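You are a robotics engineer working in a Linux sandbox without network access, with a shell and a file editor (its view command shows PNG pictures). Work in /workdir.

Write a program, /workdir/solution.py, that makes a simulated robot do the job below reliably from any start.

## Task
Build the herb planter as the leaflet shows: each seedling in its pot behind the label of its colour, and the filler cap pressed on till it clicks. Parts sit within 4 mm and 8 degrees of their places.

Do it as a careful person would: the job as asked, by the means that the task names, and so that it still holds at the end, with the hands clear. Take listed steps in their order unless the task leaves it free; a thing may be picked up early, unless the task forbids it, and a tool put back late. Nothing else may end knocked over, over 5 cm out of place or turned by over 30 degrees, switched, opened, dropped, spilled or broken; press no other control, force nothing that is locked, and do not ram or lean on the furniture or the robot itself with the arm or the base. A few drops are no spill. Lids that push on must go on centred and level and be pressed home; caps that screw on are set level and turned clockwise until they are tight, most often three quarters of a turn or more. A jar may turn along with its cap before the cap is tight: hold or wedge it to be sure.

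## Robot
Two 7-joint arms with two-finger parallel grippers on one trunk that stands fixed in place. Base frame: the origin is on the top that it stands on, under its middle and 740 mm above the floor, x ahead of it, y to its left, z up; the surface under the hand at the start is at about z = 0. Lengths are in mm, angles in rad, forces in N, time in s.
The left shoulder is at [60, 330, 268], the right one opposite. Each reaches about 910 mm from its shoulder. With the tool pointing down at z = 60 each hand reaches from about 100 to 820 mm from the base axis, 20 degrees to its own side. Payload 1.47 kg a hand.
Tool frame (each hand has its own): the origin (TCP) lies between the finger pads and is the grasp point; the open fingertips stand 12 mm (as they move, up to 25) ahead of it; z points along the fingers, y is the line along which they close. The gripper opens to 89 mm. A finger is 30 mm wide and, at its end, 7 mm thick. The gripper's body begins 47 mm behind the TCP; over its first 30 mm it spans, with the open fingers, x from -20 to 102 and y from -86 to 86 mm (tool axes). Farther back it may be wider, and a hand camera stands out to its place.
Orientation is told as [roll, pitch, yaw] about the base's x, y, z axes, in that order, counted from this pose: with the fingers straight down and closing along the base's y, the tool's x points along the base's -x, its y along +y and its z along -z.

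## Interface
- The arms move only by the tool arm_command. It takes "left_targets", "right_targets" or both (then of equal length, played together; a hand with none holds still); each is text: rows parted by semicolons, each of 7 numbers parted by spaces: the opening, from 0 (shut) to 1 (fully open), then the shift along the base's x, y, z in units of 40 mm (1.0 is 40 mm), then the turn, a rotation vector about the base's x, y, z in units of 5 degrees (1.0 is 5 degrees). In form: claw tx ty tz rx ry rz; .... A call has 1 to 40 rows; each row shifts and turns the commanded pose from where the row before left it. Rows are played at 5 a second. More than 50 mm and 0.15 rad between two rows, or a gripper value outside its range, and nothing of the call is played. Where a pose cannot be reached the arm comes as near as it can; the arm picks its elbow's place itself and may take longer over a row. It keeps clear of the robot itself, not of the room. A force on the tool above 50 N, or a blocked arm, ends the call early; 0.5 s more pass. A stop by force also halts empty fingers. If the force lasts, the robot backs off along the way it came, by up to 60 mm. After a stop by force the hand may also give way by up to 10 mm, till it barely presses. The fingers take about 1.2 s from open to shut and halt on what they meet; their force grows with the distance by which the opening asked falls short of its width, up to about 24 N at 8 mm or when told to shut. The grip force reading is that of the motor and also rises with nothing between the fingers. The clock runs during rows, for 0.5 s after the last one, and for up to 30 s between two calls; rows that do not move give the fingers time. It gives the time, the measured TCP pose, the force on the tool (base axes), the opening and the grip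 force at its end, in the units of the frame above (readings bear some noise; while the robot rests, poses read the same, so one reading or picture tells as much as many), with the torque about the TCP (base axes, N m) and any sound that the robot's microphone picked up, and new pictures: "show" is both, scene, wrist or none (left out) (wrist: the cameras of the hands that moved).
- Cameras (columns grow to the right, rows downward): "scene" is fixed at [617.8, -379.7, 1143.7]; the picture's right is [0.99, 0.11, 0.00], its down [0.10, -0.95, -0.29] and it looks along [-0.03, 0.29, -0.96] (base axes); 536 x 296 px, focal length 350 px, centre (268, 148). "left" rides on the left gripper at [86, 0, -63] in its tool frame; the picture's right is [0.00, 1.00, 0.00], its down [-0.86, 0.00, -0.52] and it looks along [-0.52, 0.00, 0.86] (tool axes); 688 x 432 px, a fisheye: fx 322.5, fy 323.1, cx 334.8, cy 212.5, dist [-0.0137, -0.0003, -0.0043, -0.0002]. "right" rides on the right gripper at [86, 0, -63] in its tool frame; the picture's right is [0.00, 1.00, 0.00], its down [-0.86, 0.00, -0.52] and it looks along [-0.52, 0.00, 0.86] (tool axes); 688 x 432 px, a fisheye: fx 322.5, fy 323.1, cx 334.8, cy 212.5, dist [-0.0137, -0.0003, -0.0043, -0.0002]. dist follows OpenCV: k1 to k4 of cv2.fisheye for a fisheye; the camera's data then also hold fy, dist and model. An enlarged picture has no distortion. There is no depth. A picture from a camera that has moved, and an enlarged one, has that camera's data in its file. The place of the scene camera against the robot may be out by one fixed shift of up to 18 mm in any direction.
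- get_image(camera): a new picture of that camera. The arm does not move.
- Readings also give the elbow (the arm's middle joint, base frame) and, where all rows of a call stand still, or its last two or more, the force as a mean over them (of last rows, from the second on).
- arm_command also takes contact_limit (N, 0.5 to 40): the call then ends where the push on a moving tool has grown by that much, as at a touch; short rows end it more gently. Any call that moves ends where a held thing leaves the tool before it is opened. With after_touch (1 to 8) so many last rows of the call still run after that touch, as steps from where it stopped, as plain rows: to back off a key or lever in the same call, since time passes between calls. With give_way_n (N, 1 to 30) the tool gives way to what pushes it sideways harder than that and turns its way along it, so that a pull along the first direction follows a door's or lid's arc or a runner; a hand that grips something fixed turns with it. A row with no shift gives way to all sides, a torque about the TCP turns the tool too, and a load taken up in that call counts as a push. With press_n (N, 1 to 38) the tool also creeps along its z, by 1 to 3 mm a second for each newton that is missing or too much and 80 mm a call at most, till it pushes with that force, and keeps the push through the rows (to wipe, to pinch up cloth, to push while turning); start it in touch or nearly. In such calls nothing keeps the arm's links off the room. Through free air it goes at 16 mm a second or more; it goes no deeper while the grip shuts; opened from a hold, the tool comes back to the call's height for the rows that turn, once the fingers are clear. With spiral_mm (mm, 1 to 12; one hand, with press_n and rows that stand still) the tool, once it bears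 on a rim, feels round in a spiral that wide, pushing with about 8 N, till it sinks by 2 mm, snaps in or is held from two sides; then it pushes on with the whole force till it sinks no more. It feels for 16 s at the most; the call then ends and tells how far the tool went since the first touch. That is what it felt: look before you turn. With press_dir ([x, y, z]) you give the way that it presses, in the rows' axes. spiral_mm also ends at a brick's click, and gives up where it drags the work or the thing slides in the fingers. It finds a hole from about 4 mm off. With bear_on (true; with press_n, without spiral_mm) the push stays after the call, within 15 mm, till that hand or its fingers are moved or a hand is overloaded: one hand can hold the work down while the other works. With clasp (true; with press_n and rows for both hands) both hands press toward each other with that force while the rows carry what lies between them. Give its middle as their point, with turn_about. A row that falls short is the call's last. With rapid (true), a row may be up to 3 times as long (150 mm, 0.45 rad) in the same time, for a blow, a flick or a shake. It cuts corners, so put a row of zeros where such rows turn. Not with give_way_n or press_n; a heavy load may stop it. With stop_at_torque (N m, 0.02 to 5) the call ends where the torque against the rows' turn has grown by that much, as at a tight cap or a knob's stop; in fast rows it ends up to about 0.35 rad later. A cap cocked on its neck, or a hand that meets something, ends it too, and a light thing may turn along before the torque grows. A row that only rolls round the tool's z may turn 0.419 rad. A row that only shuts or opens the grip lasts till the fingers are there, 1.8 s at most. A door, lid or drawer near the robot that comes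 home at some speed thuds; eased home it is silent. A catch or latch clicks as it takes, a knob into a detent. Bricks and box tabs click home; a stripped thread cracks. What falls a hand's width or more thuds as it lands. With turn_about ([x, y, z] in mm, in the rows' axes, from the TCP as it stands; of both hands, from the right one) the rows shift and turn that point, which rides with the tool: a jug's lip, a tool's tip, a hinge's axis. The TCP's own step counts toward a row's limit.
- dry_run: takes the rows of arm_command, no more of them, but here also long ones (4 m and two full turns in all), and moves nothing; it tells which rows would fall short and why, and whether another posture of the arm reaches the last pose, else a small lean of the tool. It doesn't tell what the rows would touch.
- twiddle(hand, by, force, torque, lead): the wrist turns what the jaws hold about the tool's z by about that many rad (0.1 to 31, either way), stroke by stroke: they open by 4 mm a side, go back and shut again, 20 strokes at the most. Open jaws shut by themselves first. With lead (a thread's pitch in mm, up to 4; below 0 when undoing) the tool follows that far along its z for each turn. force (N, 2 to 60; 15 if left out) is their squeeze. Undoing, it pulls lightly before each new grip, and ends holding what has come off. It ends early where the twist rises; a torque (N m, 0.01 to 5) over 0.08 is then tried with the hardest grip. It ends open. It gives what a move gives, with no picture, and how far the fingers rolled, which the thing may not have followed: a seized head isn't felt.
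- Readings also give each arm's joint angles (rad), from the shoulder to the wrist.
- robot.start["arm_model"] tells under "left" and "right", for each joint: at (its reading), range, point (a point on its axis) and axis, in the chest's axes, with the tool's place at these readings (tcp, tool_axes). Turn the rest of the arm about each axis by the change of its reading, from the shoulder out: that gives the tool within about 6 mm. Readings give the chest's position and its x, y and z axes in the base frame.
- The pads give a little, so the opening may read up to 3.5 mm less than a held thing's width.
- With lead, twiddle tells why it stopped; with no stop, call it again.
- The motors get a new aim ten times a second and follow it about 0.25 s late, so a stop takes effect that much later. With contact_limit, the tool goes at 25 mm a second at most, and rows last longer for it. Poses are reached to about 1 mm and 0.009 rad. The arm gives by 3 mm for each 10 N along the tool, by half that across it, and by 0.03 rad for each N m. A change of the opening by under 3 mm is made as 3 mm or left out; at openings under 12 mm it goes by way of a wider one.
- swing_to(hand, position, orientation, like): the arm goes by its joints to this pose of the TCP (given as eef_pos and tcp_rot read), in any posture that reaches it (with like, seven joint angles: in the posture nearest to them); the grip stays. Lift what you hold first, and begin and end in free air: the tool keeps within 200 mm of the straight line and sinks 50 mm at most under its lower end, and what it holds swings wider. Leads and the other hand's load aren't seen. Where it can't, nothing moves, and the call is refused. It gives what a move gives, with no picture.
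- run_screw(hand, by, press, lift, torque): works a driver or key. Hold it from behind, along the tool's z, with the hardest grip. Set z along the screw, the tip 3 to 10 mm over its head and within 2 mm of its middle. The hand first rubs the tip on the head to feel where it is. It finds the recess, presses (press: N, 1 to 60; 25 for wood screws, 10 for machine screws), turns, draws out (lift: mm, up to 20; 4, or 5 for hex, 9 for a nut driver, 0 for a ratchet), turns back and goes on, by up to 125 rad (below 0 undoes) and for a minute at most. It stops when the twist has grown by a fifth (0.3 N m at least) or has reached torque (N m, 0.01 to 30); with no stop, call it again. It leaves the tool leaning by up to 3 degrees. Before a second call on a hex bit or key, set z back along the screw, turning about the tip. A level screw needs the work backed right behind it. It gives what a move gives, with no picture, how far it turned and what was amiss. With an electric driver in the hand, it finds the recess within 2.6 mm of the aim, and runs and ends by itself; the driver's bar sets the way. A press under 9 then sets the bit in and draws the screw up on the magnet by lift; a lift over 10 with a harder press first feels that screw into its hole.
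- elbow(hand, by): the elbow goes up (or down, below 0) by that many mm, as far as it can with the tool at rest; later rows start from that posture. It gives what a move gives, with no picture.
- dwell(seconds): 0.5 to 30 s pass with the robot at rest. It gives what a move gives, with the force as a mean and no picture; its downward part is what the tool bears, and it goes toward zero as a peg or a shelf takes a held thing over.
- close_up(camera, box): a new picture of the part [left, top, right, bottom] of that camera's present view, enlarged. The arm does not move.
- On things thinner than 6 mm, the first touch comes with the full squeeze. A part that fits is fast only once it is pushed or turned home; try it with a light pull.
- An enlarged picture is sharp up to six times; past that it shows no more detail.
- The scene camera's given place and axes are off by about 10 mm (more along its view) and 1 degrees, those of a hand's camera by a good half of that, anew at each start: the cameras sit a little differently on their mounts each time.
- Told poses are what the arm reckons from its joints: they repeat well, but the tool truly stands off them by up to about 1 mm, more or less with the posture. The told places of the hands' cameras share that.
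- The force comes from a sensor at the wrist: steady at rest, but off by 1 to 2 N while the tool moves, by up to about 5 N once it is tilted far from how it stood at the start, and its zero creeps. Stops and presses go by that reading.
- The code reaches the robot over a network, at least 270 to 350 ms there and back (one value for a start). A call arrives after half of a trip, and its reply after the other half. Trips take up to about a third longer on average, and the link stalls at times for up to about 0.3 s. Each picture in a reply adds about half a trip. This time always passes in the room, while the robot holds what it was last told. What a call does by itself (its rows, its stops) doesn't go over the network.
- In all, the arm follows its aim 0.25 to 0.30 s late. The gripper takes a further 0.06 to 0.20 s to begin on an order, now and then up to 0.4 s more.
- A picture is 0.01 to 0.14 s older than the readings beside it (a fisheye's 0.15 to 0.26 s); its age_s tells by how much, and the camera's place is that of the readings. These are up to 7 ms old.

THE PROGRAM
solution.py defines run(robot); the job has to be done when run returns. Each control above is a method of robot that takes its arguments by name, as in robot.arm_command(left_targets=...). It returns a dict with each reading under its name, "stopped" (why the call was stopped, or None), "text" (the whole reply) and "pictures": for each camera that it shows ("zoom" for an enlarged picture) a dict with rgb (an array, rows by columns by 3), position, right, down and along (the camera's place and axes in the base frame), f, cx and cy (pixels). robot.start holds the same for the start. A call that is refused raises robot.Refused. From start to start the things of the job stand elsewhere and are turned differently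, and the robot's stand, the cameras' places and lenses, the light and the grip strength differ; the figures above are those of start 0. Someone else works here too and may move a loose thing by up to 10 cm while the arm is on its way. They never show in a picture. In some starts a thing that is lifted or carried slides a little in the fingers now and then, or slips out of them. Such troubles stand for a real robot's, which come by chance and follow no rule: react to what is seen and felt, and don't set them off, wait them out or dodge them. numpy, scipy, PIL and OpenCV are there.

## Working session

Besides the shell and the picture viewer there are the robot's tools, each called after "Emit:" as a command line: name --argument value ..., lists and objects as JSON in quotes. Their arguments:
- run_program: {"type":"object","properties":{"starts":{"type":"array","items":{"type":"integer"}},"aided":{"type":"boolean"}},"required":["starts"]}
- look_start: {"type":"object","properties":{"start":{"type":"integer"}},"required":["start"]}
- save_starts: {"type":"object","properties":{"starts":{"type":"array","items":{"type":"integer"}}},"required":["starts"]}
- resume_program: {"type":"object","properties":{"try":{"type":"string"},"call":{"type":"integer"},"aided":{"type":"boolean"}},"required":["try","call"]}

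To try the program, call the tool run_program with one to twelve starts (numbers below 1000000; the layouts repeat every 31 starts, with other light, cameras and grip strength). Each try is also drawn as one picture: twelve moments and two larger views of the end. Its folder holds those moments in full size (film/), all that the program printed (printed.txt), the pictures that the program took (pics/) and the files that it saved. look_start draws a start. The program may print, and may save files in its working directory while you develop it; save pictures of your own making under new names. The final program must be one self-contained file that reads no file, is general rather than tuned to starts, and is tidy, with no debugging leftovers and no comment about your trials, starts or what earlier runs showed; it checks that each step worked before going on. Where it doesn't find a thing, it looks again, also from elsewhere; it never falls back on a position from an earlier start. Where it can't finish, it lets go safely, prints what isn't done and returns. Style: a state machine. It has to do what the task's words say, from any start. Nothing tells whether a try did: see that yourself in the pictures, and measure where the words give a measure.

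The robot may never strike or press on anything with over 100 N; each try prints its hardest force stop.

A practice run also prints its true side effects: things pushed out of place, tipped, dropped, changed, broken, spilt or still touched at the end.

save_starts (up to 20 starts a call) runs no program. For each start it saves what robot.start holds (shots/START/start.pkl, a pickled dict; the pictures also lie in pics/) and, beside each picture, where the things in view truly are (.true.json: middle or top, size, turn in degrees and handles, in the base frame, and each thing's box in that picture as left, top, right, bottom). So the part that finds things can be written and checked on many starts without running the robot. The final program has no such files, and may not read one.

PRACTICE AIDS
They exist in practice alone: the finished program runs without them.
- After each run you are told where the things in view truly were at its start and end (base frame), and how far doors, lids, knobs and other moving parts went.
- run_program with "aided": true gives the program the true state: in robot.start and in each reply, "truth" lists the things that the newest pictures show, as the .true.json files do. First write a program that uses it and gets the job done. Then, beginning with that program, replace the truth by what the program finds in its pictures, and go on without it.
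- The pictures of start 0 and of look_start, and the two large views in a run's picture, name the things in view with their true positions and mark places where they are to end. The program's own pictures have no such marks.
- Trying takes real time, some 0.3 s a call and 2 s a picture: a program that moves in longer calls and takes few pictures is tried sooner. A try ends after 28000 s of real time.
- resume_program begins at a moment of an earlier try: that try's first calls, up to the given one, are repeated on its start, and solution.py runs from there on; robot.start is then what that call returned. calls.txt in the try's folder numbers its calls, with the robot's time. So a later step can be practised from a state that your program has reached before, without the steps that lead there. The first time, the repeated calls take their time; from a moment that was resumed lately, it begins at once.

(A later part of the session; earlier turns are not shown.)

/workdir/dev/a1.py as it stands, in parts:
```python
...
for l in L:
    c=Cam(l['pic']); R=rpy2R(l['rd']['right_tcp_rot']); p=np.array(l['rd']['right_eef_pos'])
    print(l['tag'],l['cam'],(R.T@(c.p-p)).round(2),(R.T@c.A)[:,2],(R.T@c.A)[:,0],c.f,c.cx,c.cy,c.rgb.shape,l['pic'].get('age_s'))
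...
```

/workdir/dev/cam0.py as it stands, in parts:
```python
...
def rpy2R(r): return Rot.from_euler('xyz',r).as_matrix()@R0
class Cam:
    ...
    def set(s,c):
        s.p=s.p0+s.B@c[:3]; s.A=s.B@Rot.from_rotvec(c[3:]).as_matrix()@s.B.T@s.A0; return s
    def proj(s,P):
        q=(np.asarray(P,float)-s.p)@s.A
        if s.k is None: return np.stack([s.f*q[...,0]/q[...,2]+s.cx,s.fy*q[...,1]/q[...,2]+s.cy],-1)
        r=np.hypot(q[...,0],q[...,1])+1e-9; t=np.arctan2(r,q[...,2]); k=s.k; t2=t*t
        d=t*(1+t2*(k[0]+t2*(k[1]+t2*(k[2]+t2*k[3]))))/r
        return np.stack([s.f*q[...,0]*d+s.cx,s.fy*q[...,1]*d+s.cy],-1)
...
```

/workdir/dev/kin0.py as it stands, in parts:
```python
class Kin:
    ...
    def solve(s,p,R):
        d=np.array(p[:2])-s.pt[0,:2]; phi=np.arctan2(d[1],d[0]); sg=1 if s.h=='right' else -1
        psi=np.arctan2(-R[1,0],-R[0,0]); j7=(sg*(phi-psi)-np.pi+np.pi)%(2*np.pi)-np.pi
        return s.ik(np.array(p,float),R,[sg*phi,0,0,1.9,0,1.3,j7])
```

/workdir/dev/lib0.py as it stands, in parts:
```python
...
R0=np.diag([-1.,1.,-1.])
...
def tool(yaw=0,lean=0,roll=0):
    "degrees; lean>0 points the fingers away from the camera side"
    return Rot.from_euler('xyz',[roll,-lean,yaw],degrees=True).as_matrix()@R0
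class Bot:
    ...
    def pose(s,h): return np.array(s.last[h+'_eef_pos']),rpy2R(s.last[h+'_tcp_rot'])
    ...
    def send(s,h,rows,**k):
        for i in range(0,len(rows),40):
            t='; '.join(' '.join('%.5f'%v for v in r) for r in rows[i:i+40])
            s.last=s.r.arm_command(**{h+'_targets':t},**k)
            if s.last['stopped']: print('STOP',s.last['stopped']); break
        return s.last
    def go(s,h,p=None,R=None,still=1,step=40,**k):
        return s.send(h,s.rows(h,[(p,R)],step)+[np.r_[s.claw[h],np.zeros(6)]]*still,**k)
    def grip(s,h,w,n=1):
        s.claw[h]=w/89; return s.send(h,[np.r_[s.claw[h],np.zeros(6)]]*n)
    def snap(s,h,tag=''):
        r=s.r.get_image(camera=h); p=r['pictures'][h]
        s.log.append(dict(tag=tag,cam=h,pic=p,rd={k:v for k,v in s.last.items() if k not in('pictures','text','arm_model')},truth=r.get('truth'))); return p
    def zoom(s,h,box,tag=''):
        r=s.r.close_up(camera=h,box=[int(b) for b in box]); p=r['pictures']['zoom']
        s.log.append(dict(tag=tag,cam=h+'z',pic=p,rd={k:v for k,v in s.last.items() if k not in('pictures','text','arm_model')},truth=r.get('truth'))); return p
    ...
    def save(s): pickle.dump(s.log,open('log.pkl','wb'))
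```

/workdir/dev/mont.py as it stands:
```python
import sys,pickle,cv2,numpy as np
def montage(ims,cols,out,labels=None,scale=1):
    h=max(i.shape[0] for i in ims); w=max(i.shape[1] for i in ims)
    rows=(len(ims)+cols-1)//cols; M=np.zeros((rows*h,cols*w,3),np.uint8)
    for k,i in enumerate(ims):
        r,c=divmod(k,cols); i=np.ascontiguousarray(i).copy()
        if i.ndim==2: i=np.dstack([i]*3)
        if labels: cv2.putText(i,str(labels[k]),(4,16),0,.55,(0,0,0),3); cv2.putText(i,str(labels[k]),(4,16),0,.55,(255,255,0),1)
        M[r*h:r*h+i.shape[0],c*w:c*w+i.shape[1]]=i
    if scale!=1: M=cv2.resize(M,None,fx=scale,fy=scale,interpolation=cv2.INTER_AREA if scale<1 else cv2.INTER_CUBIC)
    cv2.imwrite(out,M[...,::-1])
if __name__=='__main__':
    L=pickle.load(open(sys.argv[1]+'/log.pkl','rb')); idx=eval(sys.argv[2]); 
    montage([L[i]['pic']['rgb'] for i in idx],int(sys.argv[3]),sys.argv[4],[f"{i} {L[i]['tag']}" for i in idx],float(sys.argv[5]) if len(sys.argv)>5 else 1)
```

View /workdir/pics/m1.png

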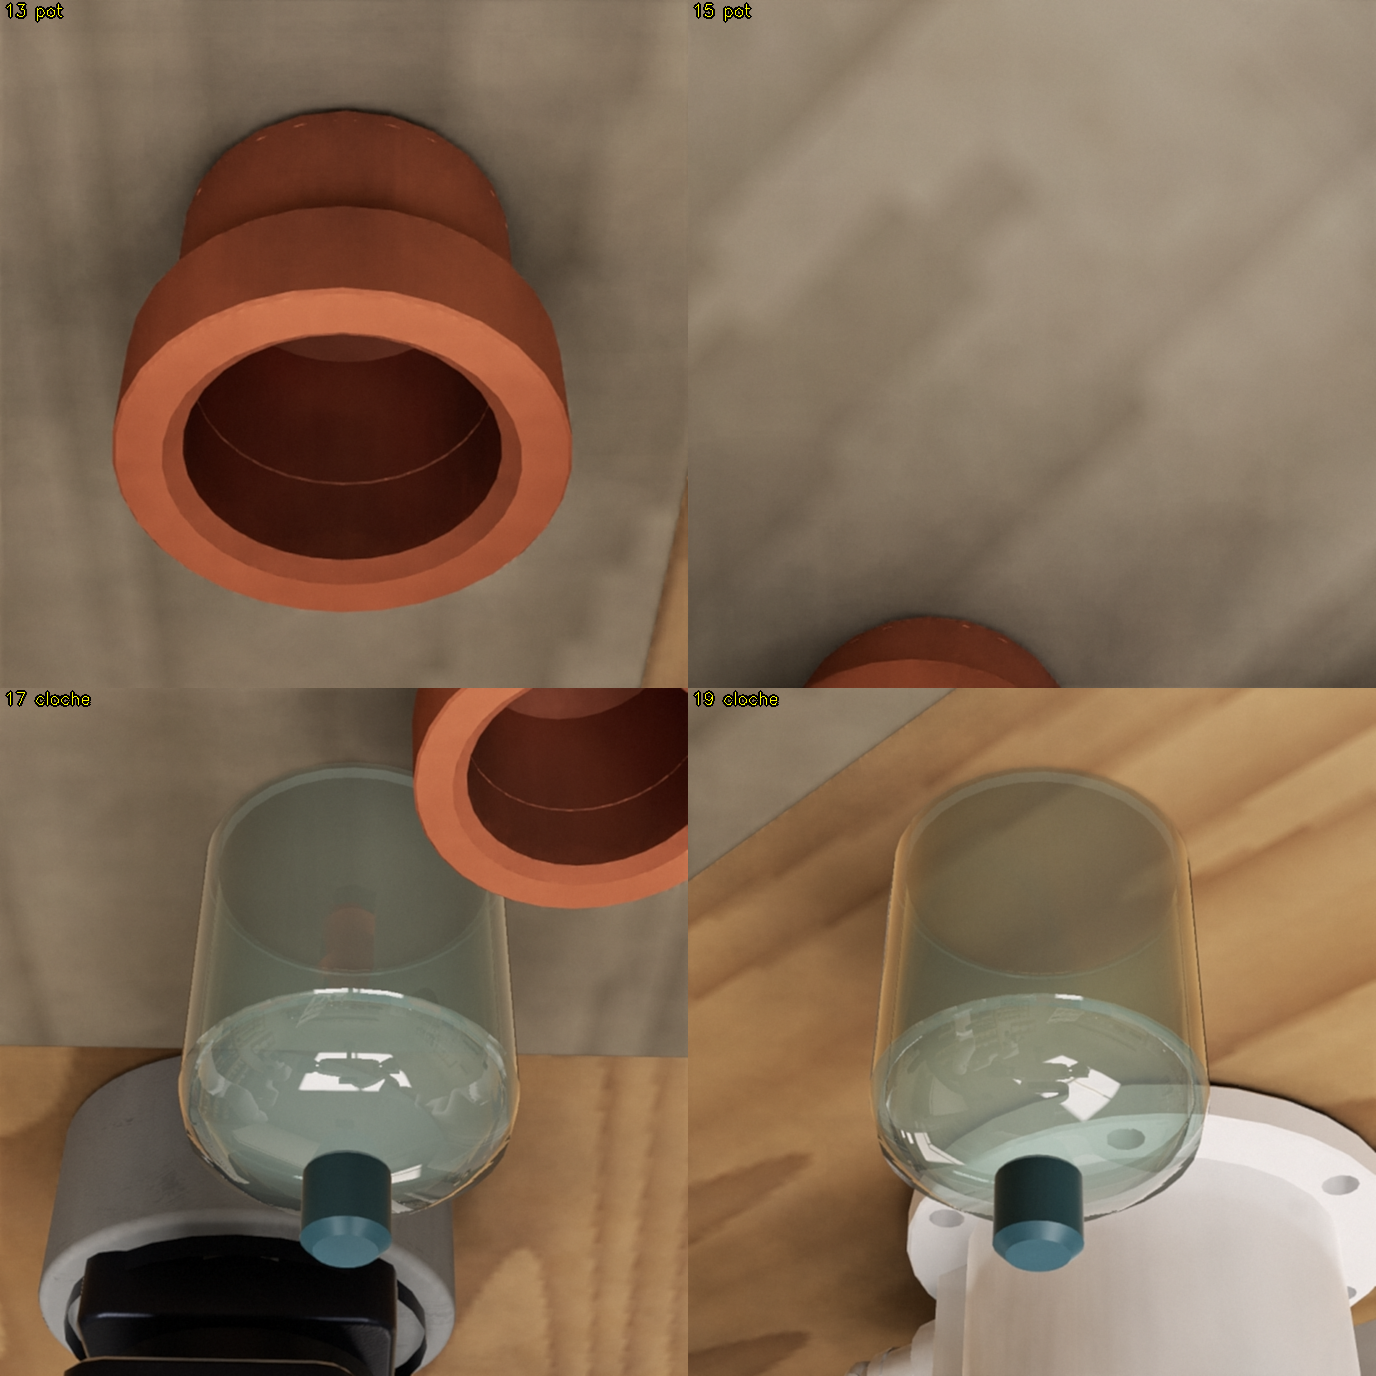

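View /workdir/pics/m2.png

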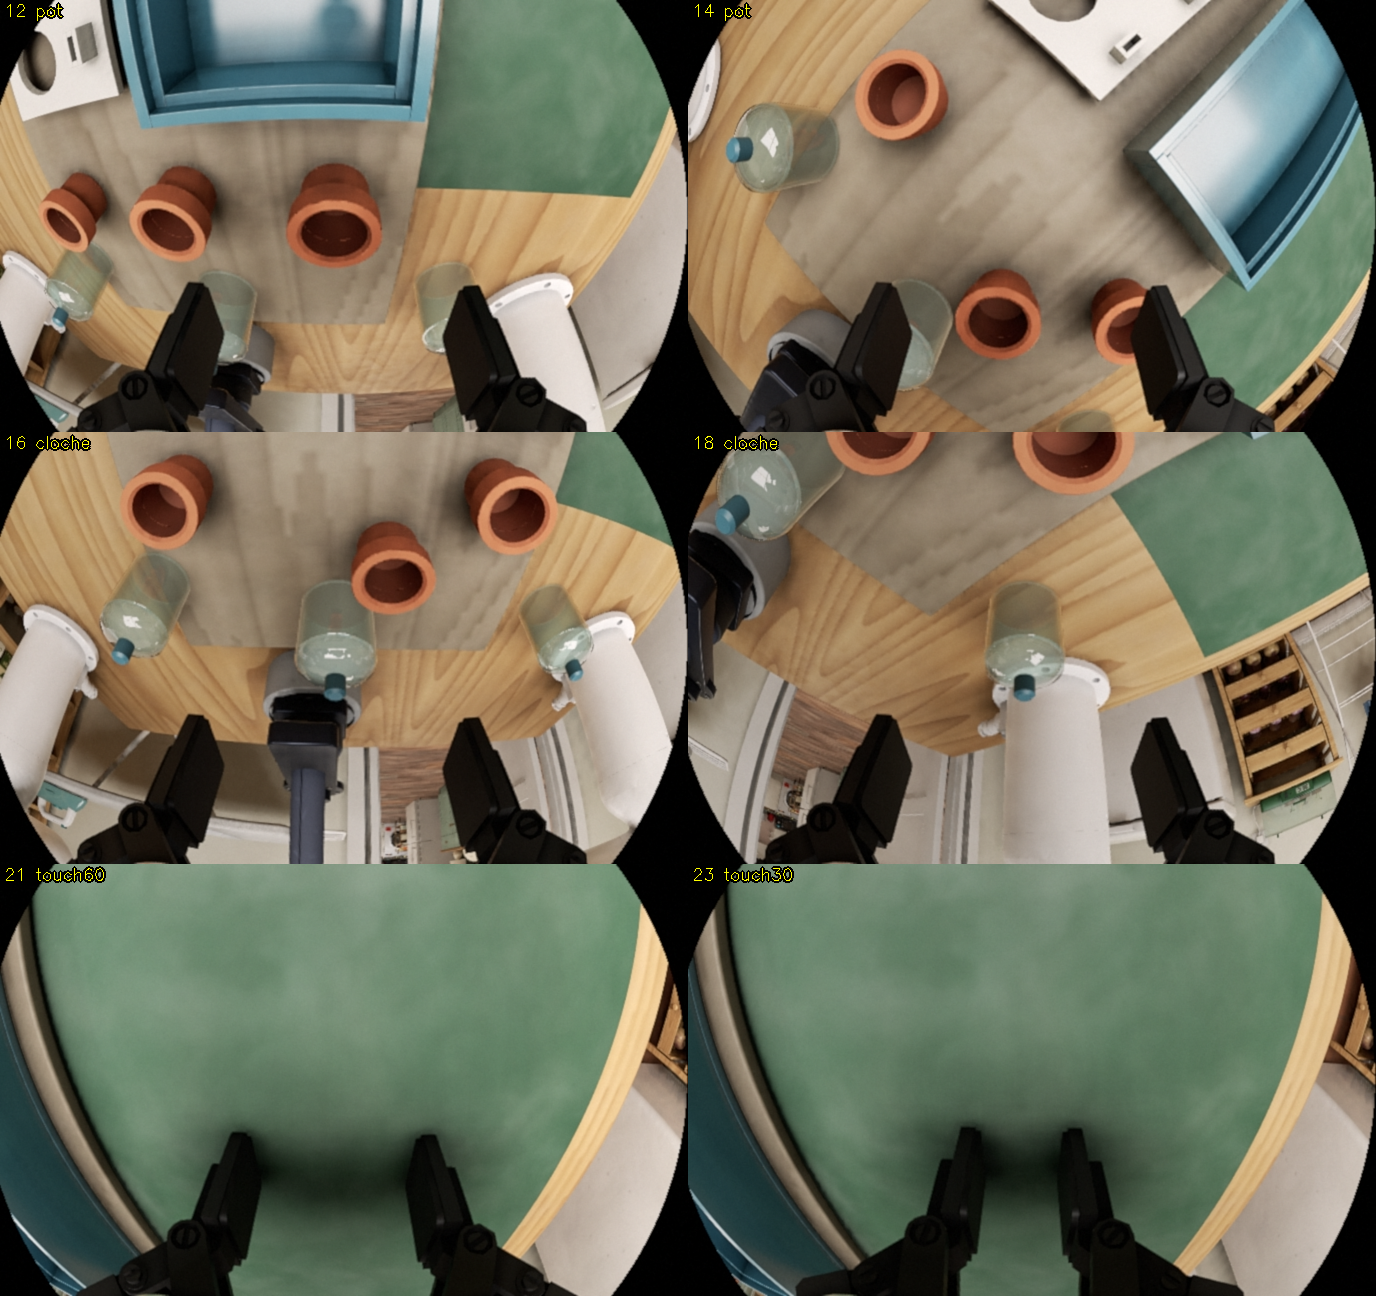

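```bash
cd /workdir/dev; cat > fit0.py <<'E'
from cam0 import *
from scipy.ndimage import gaussian_filter1d
class Shape:
    """rings (x,y,z,r), lines, cones; solids for hiding"""
    def __init__(s): s.rings=[]; s.lines=[]; s.cones=[]; s.solid=[]; s.void=[]
    def turned(s,prof,x=0,y=0,skip=(),hollow=False):
        for i,(r,z) in enumerate(prof):
            if i not in skip: s.rings.append((x,y,z,r))
        for (r0,z0),(r1,z1) in zip(prof,prof[1:]):
            if abs(z1-z0)>1e-6:
                (s.void if hollow else s.solid).append(('c',x,y,z0,z1,r0,r1))
                if not hollow and abs(z1-z0)>3: s.cones.append((x,y,z0,z1,r0,r1))
        return s
    def box(s,x,y,z0,z1,l,w,hollow=False,edges='tbv'):
        (s.void if hollow else s.solid).append(('b',x,y,z0,z1,l/2,w/2))
        c=[(x+a*l/2,y+b*w/2) for a,b in((1,1),(-1,1),(-1,-1),(1,-1))]
        for a,b in zip(c,c[1:]+c[:1]):
            if 't' in edges: s.lines.append(((*a,z1),(*b,z1)))
            if 'b' in edges: s.lines.append(((*a,z0),(*b,z0)))
            if 'v' in edges: s.lines.append(((*a,z0),(*a,z1)))
        return s
    def inside(s,P,m=.15):
        def one(p,m,mz):
            k,x,y,z0,z1,a,b=p; ok=(P[...,2]>=min(z0,z1)+mz)&(P[...,2]<=max(z0,z1)-mz)
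            if k=='b': return ok&(np.abs(P[...,0]-x)<a-m)&(np.abs(P[...,1]-y)<b-m)
            return ok&(np.hypot(P[...,0]-x,P[...,1]-y)<a+(b-a)*(P[...,2]-z0)/(z1-z0)-m)
        r=np.zeros(P.shape[:-1],bool)
        for p in s.solid: r|=one(p,m,0.01)
        for p in s.void: r&=~one(p,-m,-m)
        return r
    def edges(s,eye,counts=None,step=2.5):
        P=[];T=[];N=[]; it=iter(counts) if counts else None
        def cnt(L): n=next(it) if it else max(2,int(L/step)); N.append(n); return n
        for x,y,z,r in s.rings:
            n=cnt(max(2*np.pi*r,24*step)); a=(np.arange(n)+.5)*2*np.pi/n; c,sn=np.cos(a),np.sin(a)
            P.append(np.c_[x+r*c,y+r*sn,np.full(n,z)]); T.append(np.c_[-sn,c,0*c])
        L=list(s.lines)
        for x,y,z0,z1,r0,r1 in s.cones:
            k=(r1-r0)/(z1-z0); d=np.hypot(eye[0]-x,eye[1]-y); a0=np.arctan2(eye[1]-y,eye[0]-x)
            da=np.arccos(np.clip((r0+k*(eye[2]-z0))/d,-1,1))
            for a in(a0-da,a0+da): L.append(((x+r0*np.cos(a),y+r0*np.sin(a),z0),(x+r1*np.cos(a),y+r1*np.sin(a),z1)))
        for a,b in L:
            a,b=np.array(a,float),np.array(b,float); l=np.linalg.norm(b-a); n=cnt(l); t=(np.arange(n)+.5)/n
            P.append(a+t[:,None]*(b-a)); T.append(np.tile((b-a)/l,(n,1)))
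        return np.concatenate(P),np.concatenate(T),N
    def hides(s,P,eye,reach=90):
        d=eye-P; d/=np.linalg.norm(d,axis=1)[:,None]; t=np.r_[.4,.8,1.3,2,3,4,5.5,7,np.arange(9,reach,2.5)]
        return s.inside(P[:,None]+d[:,None]*t[None,:,None]).any(1)
def profiles(img,uv,n,S,ds=.5):
    s=np.arange(-S,S+ds/2,ds); t=np.c_[-n[:,1],n[:,0]]; acc=0
    for o in(-1.,0,1.):
        q=(uv[:,None]+n[:,None]*s[None,:,None]+o*t[:,None]).astype(np.float32)
        acc=acc+cv2.remap(img,q[...,0],q[...,1],cv2.INTER_CUBIC,borderMode=cv2.BORDER_REPLICATE)/3
    g=gaussian_filter1d(acc,.8/ds,axis=1,order=1,mode='nearest')/ds
    return s,np.linalg.norm(g,axis=2)
def match(cam,P,T,S,sig,thr=2.):
    uv=cam.proj(P); t=cam.proj(P+.1*T)-uv; ln=np.linalg.norm(t,axis=1); t/=ln[:,None]+1e-12; n=np.c_[-t[:,1],t[:,0]]
    H,W=cam.rgb.shape[:2]; ok=(uv[:,0]>4)&(uv[:,0]<W-5)&(uv[:,1]>4)&(uv[:,1]<H-5)
    if cam.k is not None: ok&=~((uv[:,1]>270)&(np.abs(np.abs(uv[:,0]-cam.cx)-185)<95))&(np.hypot(uv[:,0]-cam.cx,uv[:,1]-cam.cy)<300)
    s,E=profiles(cam.rgb.astype(np.float32),np.nan_to_num(uv).clip(-50,900),n,S)
    pk=np.zeros_like(E,bool); pk[:,1:-1]=(E[:,1:-1]>E[:,:-2])&(E[:,1:-1]>=E[:,2:])&(E[:,1:-1]>thr)
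    sc=pk*np.sqrt(E)*np.exp(-.5*(s/sig)**2); j=sc.argmax(1).clip(1,len(s)-2); i=np.arange(len(j)); ok&=sc[i,j]>0
    a,b,c=E[i,j-1],E[i,j],E[i,j+1]; off=s[j]+.5*np.clip(.5*(a-c)/(a-2*b+c-1e-9),-1,1)
    return uv+n*off[:,None],n,ok,np.minimum(b/15,1)
def measure(make,par,free,cams,corr,fitcorr=False,perview=.0,sigs=(2,1.3,.8,.5,.4,.3),out=None):
    """par has x,y,z,yaw,rx,ry plus dims"""
    par=dict(par); n=len(free); x=np.r_[[par[k] for k in free],corr if fitcorr else [],np.zeros(6*len(cams) if perview else 0)]
    def apply(x):
        q=dict(par); q.update(zip(free,x[:n])); c=x[n:n+6] if fitcorr else corr; pv=x[len(x)-6*len(cams):].reshape(-1,6) if perview else np.zeros((len(cams),6))
        for k,v in zip(cams,pv): k.set(c+v*[1,1,1,.001,.001,.001])
        return q,make(q),Rot.from_euler('xyz',[q.get('rx',0),q.get('ry',0),q.get('yaw',0)],degrees=True).as_matrix(),np.array([q['x'],q['y'],q['z']])
    for sg in sigs:
        q,sh,R,t=apply(x); M=[]
        for c in cams:
            eye=(c.p-t)@R; P,T,N=sh.edges(eye,step=1.5); vis=~sh.hides(P,eye); px=c.f/np.linalg.norm(eye)
            u,nn,ok,w=match(c,P@R.T+t,T@R.T,max(3,3*sg*px),max(sg*px,.8)); ok&=vis; M.append((N,ok,u,nn,w,px,vis))
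        def res(x):
            q,sh,R,t=apply(x); o=[]
            for c,(N,ok,u,nn,w,px,_) in zip(cams,M):
                P=sh.edges((c.p-t)@R,N)[0][ok]; o.append(((c.proj(P@R.T+t)-u[ok])*nn[ok]).sum(1)*np.sqrt(w[ok])/max(.3,.1*px))
            return np.concatenate(o)
        for _ in range(3):
            r=res(x); e=np.ones(len(x))*1e-2
            if fitcorr: e[n+3:n+6]=1e-4
            J=np.array([(res(x+np.eye(len(x))[i]*e[i])-r)/e[i] for i in range(len(x))]).T; w=1/(1+(r/max(1,sg*3))**2)
            pr=np.full(len(x),1e-2); mu=np.zeros(len(x))
            if perview: pr[-6*len(cams):]=30/perview**2; mu[-6*len(cams):]=x[-6*len(cams):]
            x=x-np.linalg.solve(J.T@(J*w[:,None])+np.diag(pr),J.T@(w*r)+pr*mu)
    q,sh,R,t=apply(x); print({k:round(float(q[k]),2) for k in free},'med',np.median(np.abs(res(x))).round(2))
    if fitcorr: print('corr',x[n:n+3].round(2),np.degrees(x[n+3:n+6]).round(3))
    if perview: print(x[-6*len(cams):].reshape(-1,6).round(2).tolist())
    if out:
        from mont import montage
        ims=[]
        for c,m in zip(cams,M):
            im=c.rgb.copy(); P=sh.edges((c.p-t)@R,m[0])[0]
            for u,ok,v in zip(c.proj(P@R.T+t),m[1],m[6]):
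                if v and np.isfinite(u).all() and np.abs(u).max()<2000: cv2.circle(im,tuple(int(round(a)) for a in u),1 if c.k is None else 0,(0,255,0) if ok else (255,0,255),-1)
            ims.append(im)
        montage(ims[:4],2,out)
    return q,(x[n:n+6] if fitcorr else corr)
def load(run):
    import glob
    L=pickle.load(open(glob.glob(f'/workdir/runs/{run:03d}_*/log.pkl')[0],'rb')); C=[]
    for l in L:
        c=Cam(l['pic']); h=l['cam'].rstrip('z')
        c.B=rpy2R(l['rd'][h+'_tcp_rot'])@np.array([[0,1,0],[-.856,0,-.517],[-.517,0,.856]]).T; c.set(np.zeros(6)); C.append(c)
    return L,C
E
cat > a3.py <<'E'
from fit0 import *
np.set_printoptions(suppress=True,precision=2,linewidth=160)
L,C=load(5); L4,C4=load(4)
for l,c in zip(L,C):
    if l['cam']=='right':
        R=rpy2R(l['rd']['right_tcp_rot']); p=np.array(l['rd']['right_eef_pos']); print((R.T@(c.p-p)).round(1),end=' ')
def deck(q):
    s=Shape().box(0,0,-q['th'],0,q['L'],q['W'],edges='t')
    for x in(q['h1'],q['h2'],q['h3']):
        s.turned([(q['rh'],-q['th']),(q['rh'],0)],x,q['hy'],hollow=True)
        s.box(x,q['sy'],0,q['sh'],q['sl'],q['sw']).box(x,q['sy'],0,q['sh'],q['il'],q['iw'],hollow=True,edges='t')
    s.turned([(q['fo'],0),(q['fo'],q['fh'])],q['fx'],q['fy']).turned([(q['fi'],-5),(q['fi'],q['fh']-q['fc']),(q['fi']+q['fc'],q['fh'])],q['fx'],q['fy'],skip=(0,),hollow=True)
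    s.turned([(q['go'],0),(q['go'],q['gh'])],q['gx'],q['gy']).turned([(q['gi'],-5),(q['gi'],q['gh']-q['gc']),(q['gi']+q['gc'],q['gh'])],q['gx'],q['gy'],skip=(0,),hollow=True)
    return s
par=dict(x=430,y=41,z=28,yaw=0,rx=0,ry=0,th=6,L=258,W=98,h1=-95,h2=-25,h3=45,rh=20.8,hy=14,sy=-37,sh=14,sl=18,sw=10,il=13,iw=4,fo=12,fh=12,fi=9,fx=104,fy=-22,fc=1.5,go=9,gh=12,gi=5.5,gx=104,gy=26,gc=1.5)
corr,_=pickle.load(open('/workdir/runs/004_start11/cal_right.pkl','rb'))
Z=[C[i] for i in(1,3,5,7,9,11)]+[C4[i] for i in(1,3,5)]
q,corr=measure(deck,par,['x','y','z','yaw'],Z,corr,True,sigs=(2,1.5,1))
free=[k for k in par if k not in('rx','ry')]
q,corr=measure(deck,q,free,Z,corr,True,perview=.5,sigs=(1,.8,.6,.4,.3,.3),out='../pics/m1.png')
pickle.dump((q,corr),open('deck11.pkl','wb'))
E
time python3 a3.py
```

```text
[ 85.6  -0.3 -63.5] [ 86.6  -0.5 -62.9] [ 86.7   0.2 -63. ] [ 85.8   0.2 -63.3] [ 85.8  -0.  -62.9] [ 86.1  -0.6 -63.5] [ 85.6  -0.5 -63.3] [ 86.2  -0.6 -63. ] [ 85.9  -0.2 -63. ] [ 86.1  -0.5 -63.1] [ 85.7  -0.5 -62.9] [ 85.7  -0.1 -63.1] [ 86.   -0.5 -63.2] [ 85.9  -0.2 -63.1] [ 85.6  -0.1 -63.1] [ 85.5  -0.2 -63. ] {'x': 430.2, 'y': 41.45, 'z': 27.67, 'yaw': 0.25} med 2.14
corr [ 1.05 -3.25 -4.57] [-0.3  -0.43 -0.72]
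{'x': 430.24, 'y': 41.43, 'z': 27.8, 'yaw': 0.08, 'th': 5.65, 'L': 257.53, 'W': 97.78, 'h1': -94.87, 'h2': -25.05, 'h3': 44.85, 'rh': 21.0, 'hy': 13.98, 'sy': -36.97, 'sh': 13.91, 'sl': 18.72, 'sw': 9.7, 'il': 12.93, 'iw': 3.98, 'fo': 11.64, 'fh': 12.42, 'fi': 8.83, 'fx': 103.68, 'fy': -22.0, 'fc': 1.06, 'go': 8.62, 'gh': 12.34, 'gi': 5.46, 'gx': 103.72, 'gy': 25.94, 'gc': 1.07} med 0.52
corr [ 1.2  -2.96 -4.56] [-0.25 -0.48 -0.55]
[[0.28, 0.05, 0.15, -0.03, 0.07, 0.2], [0.15, 0.04, 0.04, 0.0, -0.04, 0.01], [-0.07, -0.14, 0.21, 0.19, -0.09, -0.19], [-0.01, -0.19, 0.23, 0.07, 0.09, 0.38], [-0.26, 0.06, 0.1, -0.14, -0.01, 0.44], [-0.21, 0.09, -0.21, -0.24, -0.08, -0.47], [0.17, 0.01, -0.07, 0.06, 0.05, -0.21], [-0.0, -0.11, -0.18, 0.05, 0.02, -0.08], [-0.05, 0.18, -0.28, 0.04, -0.0, -0.07]]
real	0m21.483s
user	0m23.313s
sys	0m0.268s
```

View /workdir/pics/m1.png

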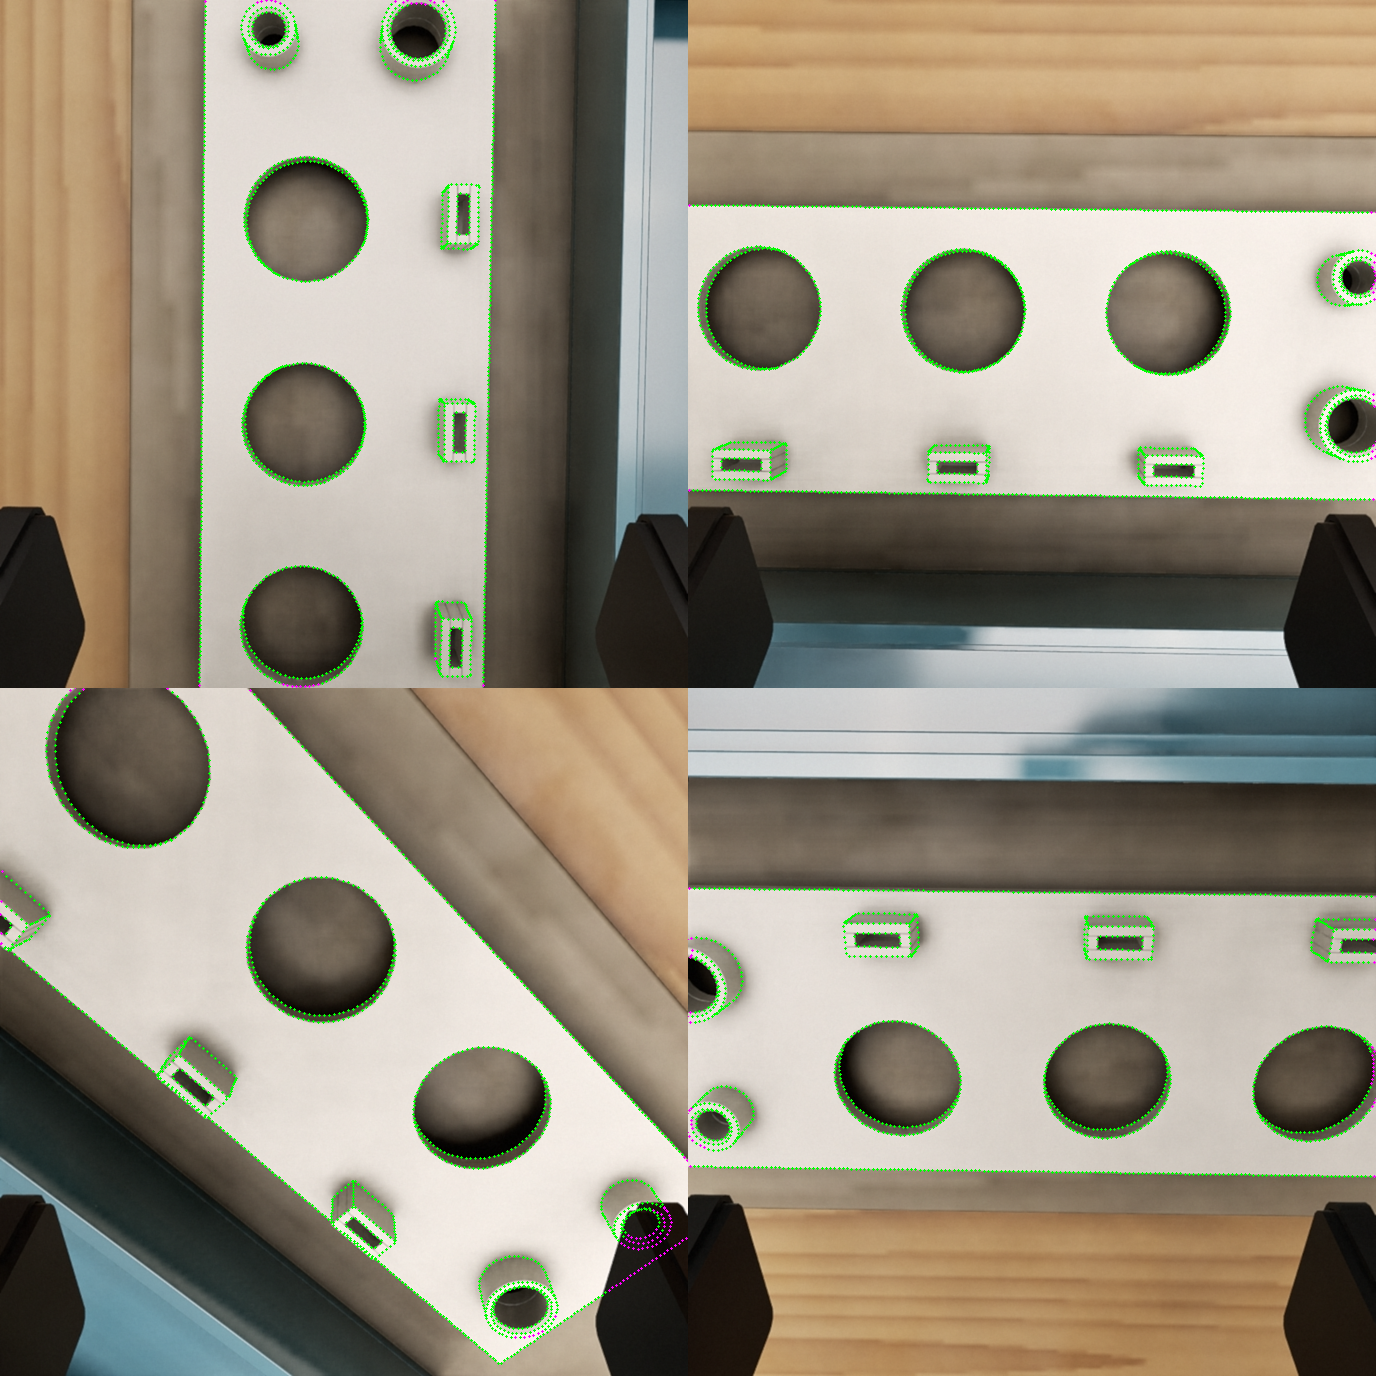

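```bash
cd /workdir/dev; cat > a4.py <<'E'
from fit0 import *
from mont import montage
np.set_printoptions(suppress=True,precision=2,linewidth=160)
L,C=load(5); L4,C4=load(4); _,corr=pickle.load(open('deck11.pkl','rb'))
for c in C+C4: c.set(corr)
def side(c,ctr,w,z0,z1,res=.2,ax=None):
    "picture resampled on the upright plane through ctr that faces the camera"
    d=np.array(ctr)-c.p[:2]; d/=np.linalg.norm(d); e=np.array([d[1],-d[0],0]) if ax is None else np.array(ax)
    U,Z=np.meshgrid(np.arange(-w,w,res),np.arange(z1,z0,-res)); P=np.array([*ctr,0])+U[...,None]*e+Z[...,None]*np.array([0,0,1]); uv=c.proj(P).astype(np.float32)
    im=cv2.remap(c.rgb,uv[...,0],uv[...,1],cv2.INTER_CUBIC); im=(255*(im/255.)**.7).astype(np.uint8)
    for z in range(0,int(z1)-10,5):
        v=int((z1-z-10)/res); cv2.line(im,(0,v),(10,v),(255,0,0)); 
        if z%10==0: cv2.putText(im,str(z),(12,v+4),0,.45,(255,0,0))
    for u in range(-int(w)//5*5,int(w),5): cv2.line(im,(int((u+w)/res),0),(int((u+w)/res),14 if u%10==0 else 7),(255,0,0))
    return im
montage([side(C4[15],(620,-119),30,0,100),side(C4[17],(692,-119),30,0,100,ax=(1,0,0)),side(C4[21],(765,26),30,0,100),side(C4[19],(765,-74),30,0,100),side(C[17],(115,-24),35,0,100)],5,'../pics/m1.png')
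def pot(q): return Shape().turned([(q['r0'],0),(q['r1'],q['zc']),(q['R'],q['zc']),(q['R'],q['H'])]).turned([(q['ri'],q['zf']),(q['ri'],q['H']-q['cz']),(q['rc'],q['H'])],hollow=True)
p=dict(x=225,y=-119,z=10,r0=19,r1=20,zc=26,R=24.5,H=40,ri=17,zf=4,cz=2,rc=19)
measure(pot,p,[k for k in p if k not in('z','H')],[C[13],C[12],C[14],C[16]],corr,sigs=(1.5,1,.7,.5,.3,.3),out='../pics/m2.png')
def trough(q): return Shape().box(0,0,0,q['H'],q['L'],q['W']).box(0,0,q['zl'],q['H'],q['l1'],q['w1'],hollow=True,edges='tb').box(0,0,6,q['zl'],q['l2'],q['w2'],hollow=True,edges='t')
p=dict(x=430,y=-96,z=10,yaw=0,H=49,L=272,W=112,zl=43,l1=260,w1=100,l2=250,w2=90)
measure(trough,p,[k for k in p if k not in('z',)],[C4[7],C4[9],C4[15],C4[6],C[12],C[14],C[5],C[7]],corr,sigs=(1.5,1,.7,.5,.3,.3))
def cl(q): return Shape().turned([(q['rk'],q['zk']),(q['rk'],q['H']-q['c']),(q['rk']-q['c'],q['H'])]).turned([(q['R'],0),(q['R'],q['zs'])])
p=dict(x=115,y=-24,z=10,rk=6.5,zk=66,H=80,c=2,R=28,zs=54)
measure(cl,p,[k for k in p if k not in('z',)],[C[17],C[16],C4[2]],corr,sigs=(1.5,1,.7,.5,.3,.3))
p.update(x=118,y=-216,z=0)
measure(cl,p,[k for k in p if k not in('z',)],[C[19],C[18],C[16]],corr,sigs=(1.5,1,.7,.5,.3,.3))
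E
time python3 a4.py
```

```text
{'x': 224.99, 'y': -118.62, 'r0': 19.87, 'r1': 22.39, 'zc': 26.62, 'R': 24.38, 'ri': 17.09, 'zf': 2.93, 'cz': 2.17, 'rc': 18.87} med 1.74
{'x': 429.86, 'y': -95.5, 'yaw': -0.02, 'H': 48.62, 'L': 271.78, 'W': 111.37, 'zl': 41.5, 'l1': 260.22, 'w1': 100.17, 'l2': 250.3, 'w2': 90.32} med 1.23
{'x': 113.84, 'y': -23.72, 'rk': 7.04, 'zk': 65.55, 'H': 79.0, 'c': 2.03, 'R': 27.92, 'zs': 52.98} med 1.36
{'x': 118.09, 'y': -215.58, 'rk': 6.9, 'zk': 66.32, 'H': 79.82, 'c': 2.0, 'R': 27.67, 'zs': 53.93} med 1.54
real	0m3.168s
user	0m3.241s
sys	0m0.161s
```

View /workdir/pics/m1.png

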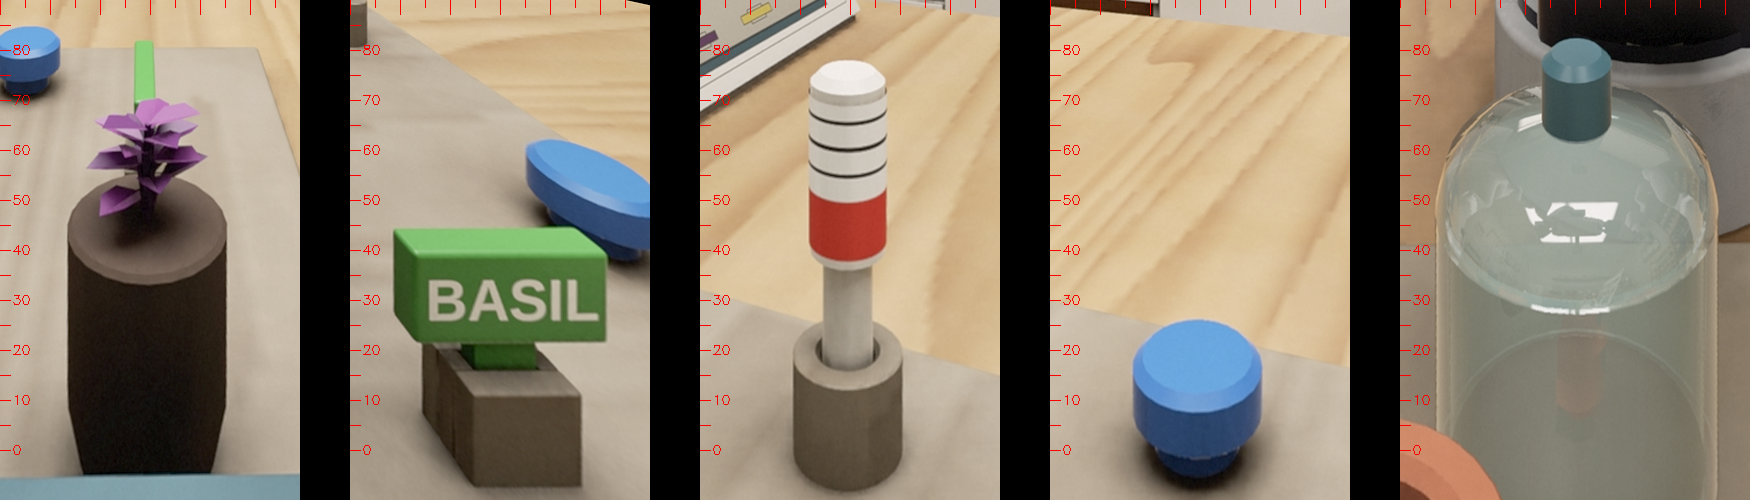

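```bash
cd /workdir/dev; cat > e3.py <<'E'
def run(robot):
    b=Bot(robot); K={h:Kin(robot.start,h) for h in('left','right')}; h='right'
    np.set_printoptions(suppress=True,precision=2,linewidth=150)
    def swing(h,p,R):
        q,e,_=K[h].solve(p,R)
        b.last=robot.swing_to(hand=h,position=[float(v) for v in p],orientation=[float(v) for v in Rot.from_matrix(R@R0.T).as_euler('xyz')],like=[float(v) for v in q])
    def say(t):
        l=b.last; print(t,l['clock'],l[h+'_eef_pos'],'F',l[h+'_contact_force'],'M',l[h+'_moment'],'w',l[h+'_gripper_width'],'g',l[h+'_grip_force'],(l['stopped'] or '')[:50],{k:v for k,v in l.items() if 'sound' in k or 'hear' in k})
    def tip(w): return np.interp(w,[0,15,30,45,60,89],[24.6,25.3,25,23.5,21.2,12.4])
    def dw(t): b.last=robot.dwell(seconds=.6); say(t)
    def truth(name,near):
        T=robot.get_image(camera='scene')['truth']; T=[t for t in T if name in t['name']]
        t=min(T,key=lambda t:np.hypot(*(np.array(t['centre'][:2])-near))); print('   truth',t['name'],t['centre'],t['yaw'],t['tilt']); return t
    def pick(xy,ztip,w,R,wopen):
        P=np.array([*xy,ztip])-R[:,2]*tip(w); p,_=b.pose(h)
        b.go(h,[p[0],p[1],190],still=0); b.claw[h]=wopen/89; b.go(h,[P[0],P[1],190],R,still=0); b.go(h,P+[0,0,25],still=2); b.go(h,P,still=2,step=10); dw('at'); b.grip(h,0); say('shut')
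        b.go(h,P+[0,0,30],step=10); dw('lifted'); return P
    def show(tag,dz):
        p,R=b.pose(h); b.go(h,[p[0],p[1],190],still=0); b.go(h,np.array([430,-60,150+dz])-R[:,2]*20,still=2); b.snap(h,tag); b.zoom('left',[335-65,212-65,335+65,212+65],tag)
    def place(xy,ztip,w,R,wopen,lim=3):
        P=np.array([*xy,ztip])-R[:,2]*tip(w); p,_=b.pose(h)
        b.go(h,[p[0],p[1],max(190,p[2])],still=0); b.go(h,[P[0],P[1],190],R,still=0); b.go(h,P+[0,0,48],still=2); dw('hover'); b.snap(h,'hover');b.go(h,P+[0,0,48],still=1)
        b.go(h,P-[0,0,3],still=0,step=3,contact_limit=lim); say('down, want z %.1f'%P[2]); 
        if wopen: b.grip(h,wopen); b.go(h,P+[0,0,70])
        return P
    swing('left',[330,330,300],tool(180)); swing(h,[400,-200,280],tool(-180))
    R=tool(-180)
    P=pick((430,-96-50.5),10+49-28,11,R,36); b.snap(h,'trough'); truth('trough',(430,-96))
    b.go(h,P+[0,-175,30],step=20); dw('over'); truth('trough',(430,-270)); b.go(h,P+[0,-175,-13],still=0,step=3,contact_limit=8); say('set'); b.grip(h,36); b.go(h,P+[0,-175,70])
    t=truth('trough',(430,-270)); c=np.array(t['centre'][:2])
    R=tool(-90); P=pick((440,55),17,41,R,62); b.snap(h,'deck'); truth('deck',(430,41))
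    place(c+[10,14],17-28+47.5,41,R,62,lim=4); truth('deck',c)
    b.go(h,[430,-270,200],tool(-180))
    Rl=tool(-90,55); cam=np.array([430,-60,150])-230*(Rl@np.array([-.517,0,.856])); pl=cam-Rl@np.array([86,0,-63.])
    swing('left',pl+[0,100,80],tool(-90+30,30)); b.go('left',pl,Rl); b.say('left','obs')
    R=tool(-180)
    pick((225,-119),10+40-10,49,R,65); show('pot',20); place(c+[-95,14],47.5+3.5,49,R,60); truth('pot',c)
    pick((620,-119),10+46-10,32,R,50); show('seedling',5); place(c+[-95,14],47.5-26.5+3+36,32,R,44); truth('perilla seed',c)
    pick((118,-216),80-11,14,tool(-130,25),34); b.go(h,[250,-180,190]); show('cloche',30); place(c+[-95,14],47.5+69,14,tool(-180,25),34); truth('cloche',c)
    R=tool(-270); b.go(h,[450,-150,190],tool(-200)); pick((692,-119),10+42-12,38,R,54); show('label',10); place(c+[-95,-37],47.5+30,38,R,54); truth('basil label',c)
    b.go(h,[450,-150,190],tool(-200))
    R=tool(-155,-25); pick((765,26),10+76-18,15,R,36); show('gauge',25); place(c+[104,26],47.5+12.4-40+58,15,R,36); truth('gauge',c)
    R=tool(-160,-15); pick((765,-74),10+19-5,26,R,44); show('cap',0); P=place(c+[104,-22],47.5+12.4-8+14,26,R,0,lim=3); truth('cap',c)
    for i in range(10):
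        b.send(h,[np.r_[0,0,0,-1/40,0,0,0],np.r_[0,np.zeros(6)]]); say('push'); print('     ',[x for x in b.last['text'].split('\n') if not x.startswith(('left','right','chest','clock'))])
        if b.last['right_contact_force'][2]>30: break
    truth('cap',c); b.grip(h,44); b.go(h,P+[0,0,90]); b.snap(h,'end'); b.save()
E
cat lib0.py kin0.py e3.py | sed "s/print('STOP',s.last\['stopped'\]); break/break/" > ../solution.py
```

```text
(no output)
```

Emit:
run_program --starts '[11]' --aided true

```text
start 11: the program ran to its end; ended at 318 s after 189 calls; force stops 0; side effects: hp herb1 broken; picture: runs/006_start11/film.png
truly, at the start (base frame, mm): glazed trough middle [430.0, -96.0, 35.0], turned 0.0 degrees; planter deck middle [430.0, 41.0, 32.0], turned 0.0 degrees; clay herb pot middle [225.0, 71.0, 30.0], turned 0.0 degrees; sweet basil seedling middle [620.0, -24.0, 44.0], turned 0.0 degrees; sweet basil label middle [692.0, -119.0, 31.0], turned 0.0 degrees; herb cloche middle [147.0, 118.0, 50.0], turned -30.0 degrees; clay herb pot middle [225.0, -24.0, 30.0], turned 0.0 degrees; red perilla seedling middle [620.0, -119.0, 44.0], turned 0.0 degrees; red perilla label middle [692.0, 71.0, 31.0], turned 0.0 degrees; herb cloche middle [115.0, -24.0, 50.0], turned 0.0 degrees; clay herb pot middle [225.0, -119.0, 30.0], turned 0.0 degrees; golden marjoram seedling middle [620.0, 71.0, 44.0], turned 0.0 degrees; golden marjoram label middle [692.0, -24.0, 31.0], turned 0.0 degrees; herb cloche middle [118.0, -216.0, 40.0], turned -52.0 degrees; water gauge middle [765.0, 26.0, 48.0], turned 0.0 degrees; filler cap middle [765.0, -74.0, 20.0], turned 0.0 degrees
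truly, at the end (base frame, mm): glazed trough middle [430.0, -271.0, 25.0], turned 0.0 degrees; planter deck middle [430.0, -271.0, 52.0], turned 0.0 degrees; clay herb pot middle [225.0, 71.0, 30.0], turned 0.0 degrees; sweet basil seedling middle [620.0, -24.0, 44.0], turned 0.0 degrees; sweet basil label middle [335.0, -309.0, 69.0], turned 0.0 degrees; herb cloche middle [147.0, 118.0, 50.0], turned -30.0 degrees; clay herb pot middle [225.0, -24.0, 30.0], turned 0.0 degrees; red perilla seedling middle [336.0, -258.0, 60.0], turned 1.0 degrees; red perilla label middle [692.0, 71.0, 31.0], turned 0.0 degrees; herb cloche middle [115.0, -24.0, 50.0], turned 0.0 degrees; clay herb pot middle [335.0, -258.0, 42.0], turned 0.0 degrees; golden marjoram seedling middle [620.0, 71.0, 44.0], turned 0.0 degrees; golden marjoram label middle [692.0, -24.0, 31.0], turned 0.0 degrees; herb cloche middle [336.0, -258.0, 88.0], turned -102.0 degrees; water gauge middle [535.0, -246.0, 58.0], turned -1.0 degrees; filler cap middle [534.0, -294.0, 62.0], turned 0.0 degrees
0] M [0.02, -0.06, 0.0] w 38.1 g 27.1  {}
down, want z 101.7 222.3 [335.6, -308.2, 115.9] F [-0.2, -0.2, -0.1] M [0.01, -0.02, -0.01] w 38.1 g 26.8 stopped in row 13 (right hand): the force on the t {}
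   truth sweet basil label [336.0, -309.0, 69.0] 0.0 2
at 237.8 [755.1, 22.3, 90.7] F [-0.4, -0.2, -0.2] M [0.01, -0.05, 0.0] w 36.1 g 0.1  {}
shut 239.5 [755.1, 22.3, 90.6] F [-0.5, -0.1, -0.1] M [0.01, -0.05, 0.0] w 15.1 g 28.2  {}
lifted 242.9 [755.8, 21.1, 121.1] F [-0.2, -0.2, -0.2] M [0.02, -0.02, 0.01] w 14.8 g 27.8  {}
hover 254.7 [524.4, -248.9, 149.6] F [-0.2, -0.3, -0.1] M [0.03, -0.01, 0.01] w 14.8 g 28.1  {}
down, want z 100.8 261.1 [524.8, -249.5, 100.4] F [-0.3, -0.2, 0.3] M [-0.01, -0.04, 0.01] w 14.8 g 27.4 stopped in row 17 (right hand): the force on the t {}
   truth water gauge [534.0, -245.0, 58.0] -1.0 0
at 274.0 [759.0, -76.3, 48.0] F [-0.3, -0.4, -0.1] M [0.04, -0.02, 0.01] w 43.7 g 0.0  {}
shut 275.7 [759.0, -76.3, 48.0] F [-0.5, -0.3, 0.1] M [0.03, -0.05, 0.0] w 26.0 g 27.6  {}
lifted 279.0 [759.2, -76.3, 78.2] F [-0.3, -0.3, -0.3] M [0.02, -0.03, 0.0] w 26.0 g 27.9  {}
hover 292.8 [528.2, -295.7, 138.4] F [-0.2, -0.3, -0.2] M [0.03, -0.01, 0.0] w 26.0 g 28.2  {}
down, want z 90.1 299.2 [527.6, -295.4, 91.2] F [0.1, -0.2, 0.3] M [0.02, -0.06, -0.01] w 26.0 g 27.7 stopped in row 18 (right hand): the force on the t {}
   truth filler cap [533.0, -293.0, 63.0] 0.0 0
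push 301.0 [527.8, -295.5, 91.1] F [-0.7, -0.2, 2.2] M [0.03, -0.05, -0.01] w 26.0 g 27.8  {}
      []
push 302.4 [528.6, -295.4, 91.1] F [-1.7, 0.0, 4.7] M [0.03, -0.04, -0.01] w 26.0 g 27.5  {}
      []
push 303.7 [528.5, -295.3, 91.0] F [-1.2, -0.4, 6.4] M [0.03, -0.07, -0.01] w 26.0 g 28.0  {}
      []
push 305.1 [528.6, -295.4, 90.9] F [-3.5, 0.7, 9.6] M [0.07, 0.02, 0.01] w 26.0 g 28.1  {}
      []
push 306.3 [528.6, -295.4, 90.9] F [-4.2, -0.1, 12.1] M [0.04, 0.02, 0.0] w 26.0 g 28.0  {}
      []
push 307.6 [528.3, -295.4, 89.9] F [-4.4, -0.1, 11.1] M [0.0, 0.0, 0.0] w 26.0 g 27.5  {'heard': 'snap'}
      ['heard: snap']
push 308.9 [529.1, -295.5, 89.8] F [-5.4, -0.2, 14.7] M [0.09, 0.01, 0.01] w 26.0 g 27.8  {}
      []
push 310.2 [529.1, -295.5, 89.8] F [-7.6, -0.2, 18.1] M [0.08, 0.04, 0.0] w 26.0 g 28.3  {}
      []
push 311.6 [529.1, -295.5, 89.7] F [-9.4, -0.2, 21.0] M [0.07, 0.04, 0.0] w 26.0 g 27.9  {}
      []
push 313.0 [529.2, -295.5, 89.7] F [-10.8, -0.3, 23.7] M [0.08, 0.07, 0.0] w 26.0 g 27.8  {}
      []
   truth filler cap [535.0, -293.0, 62.0] 0.0 0
```

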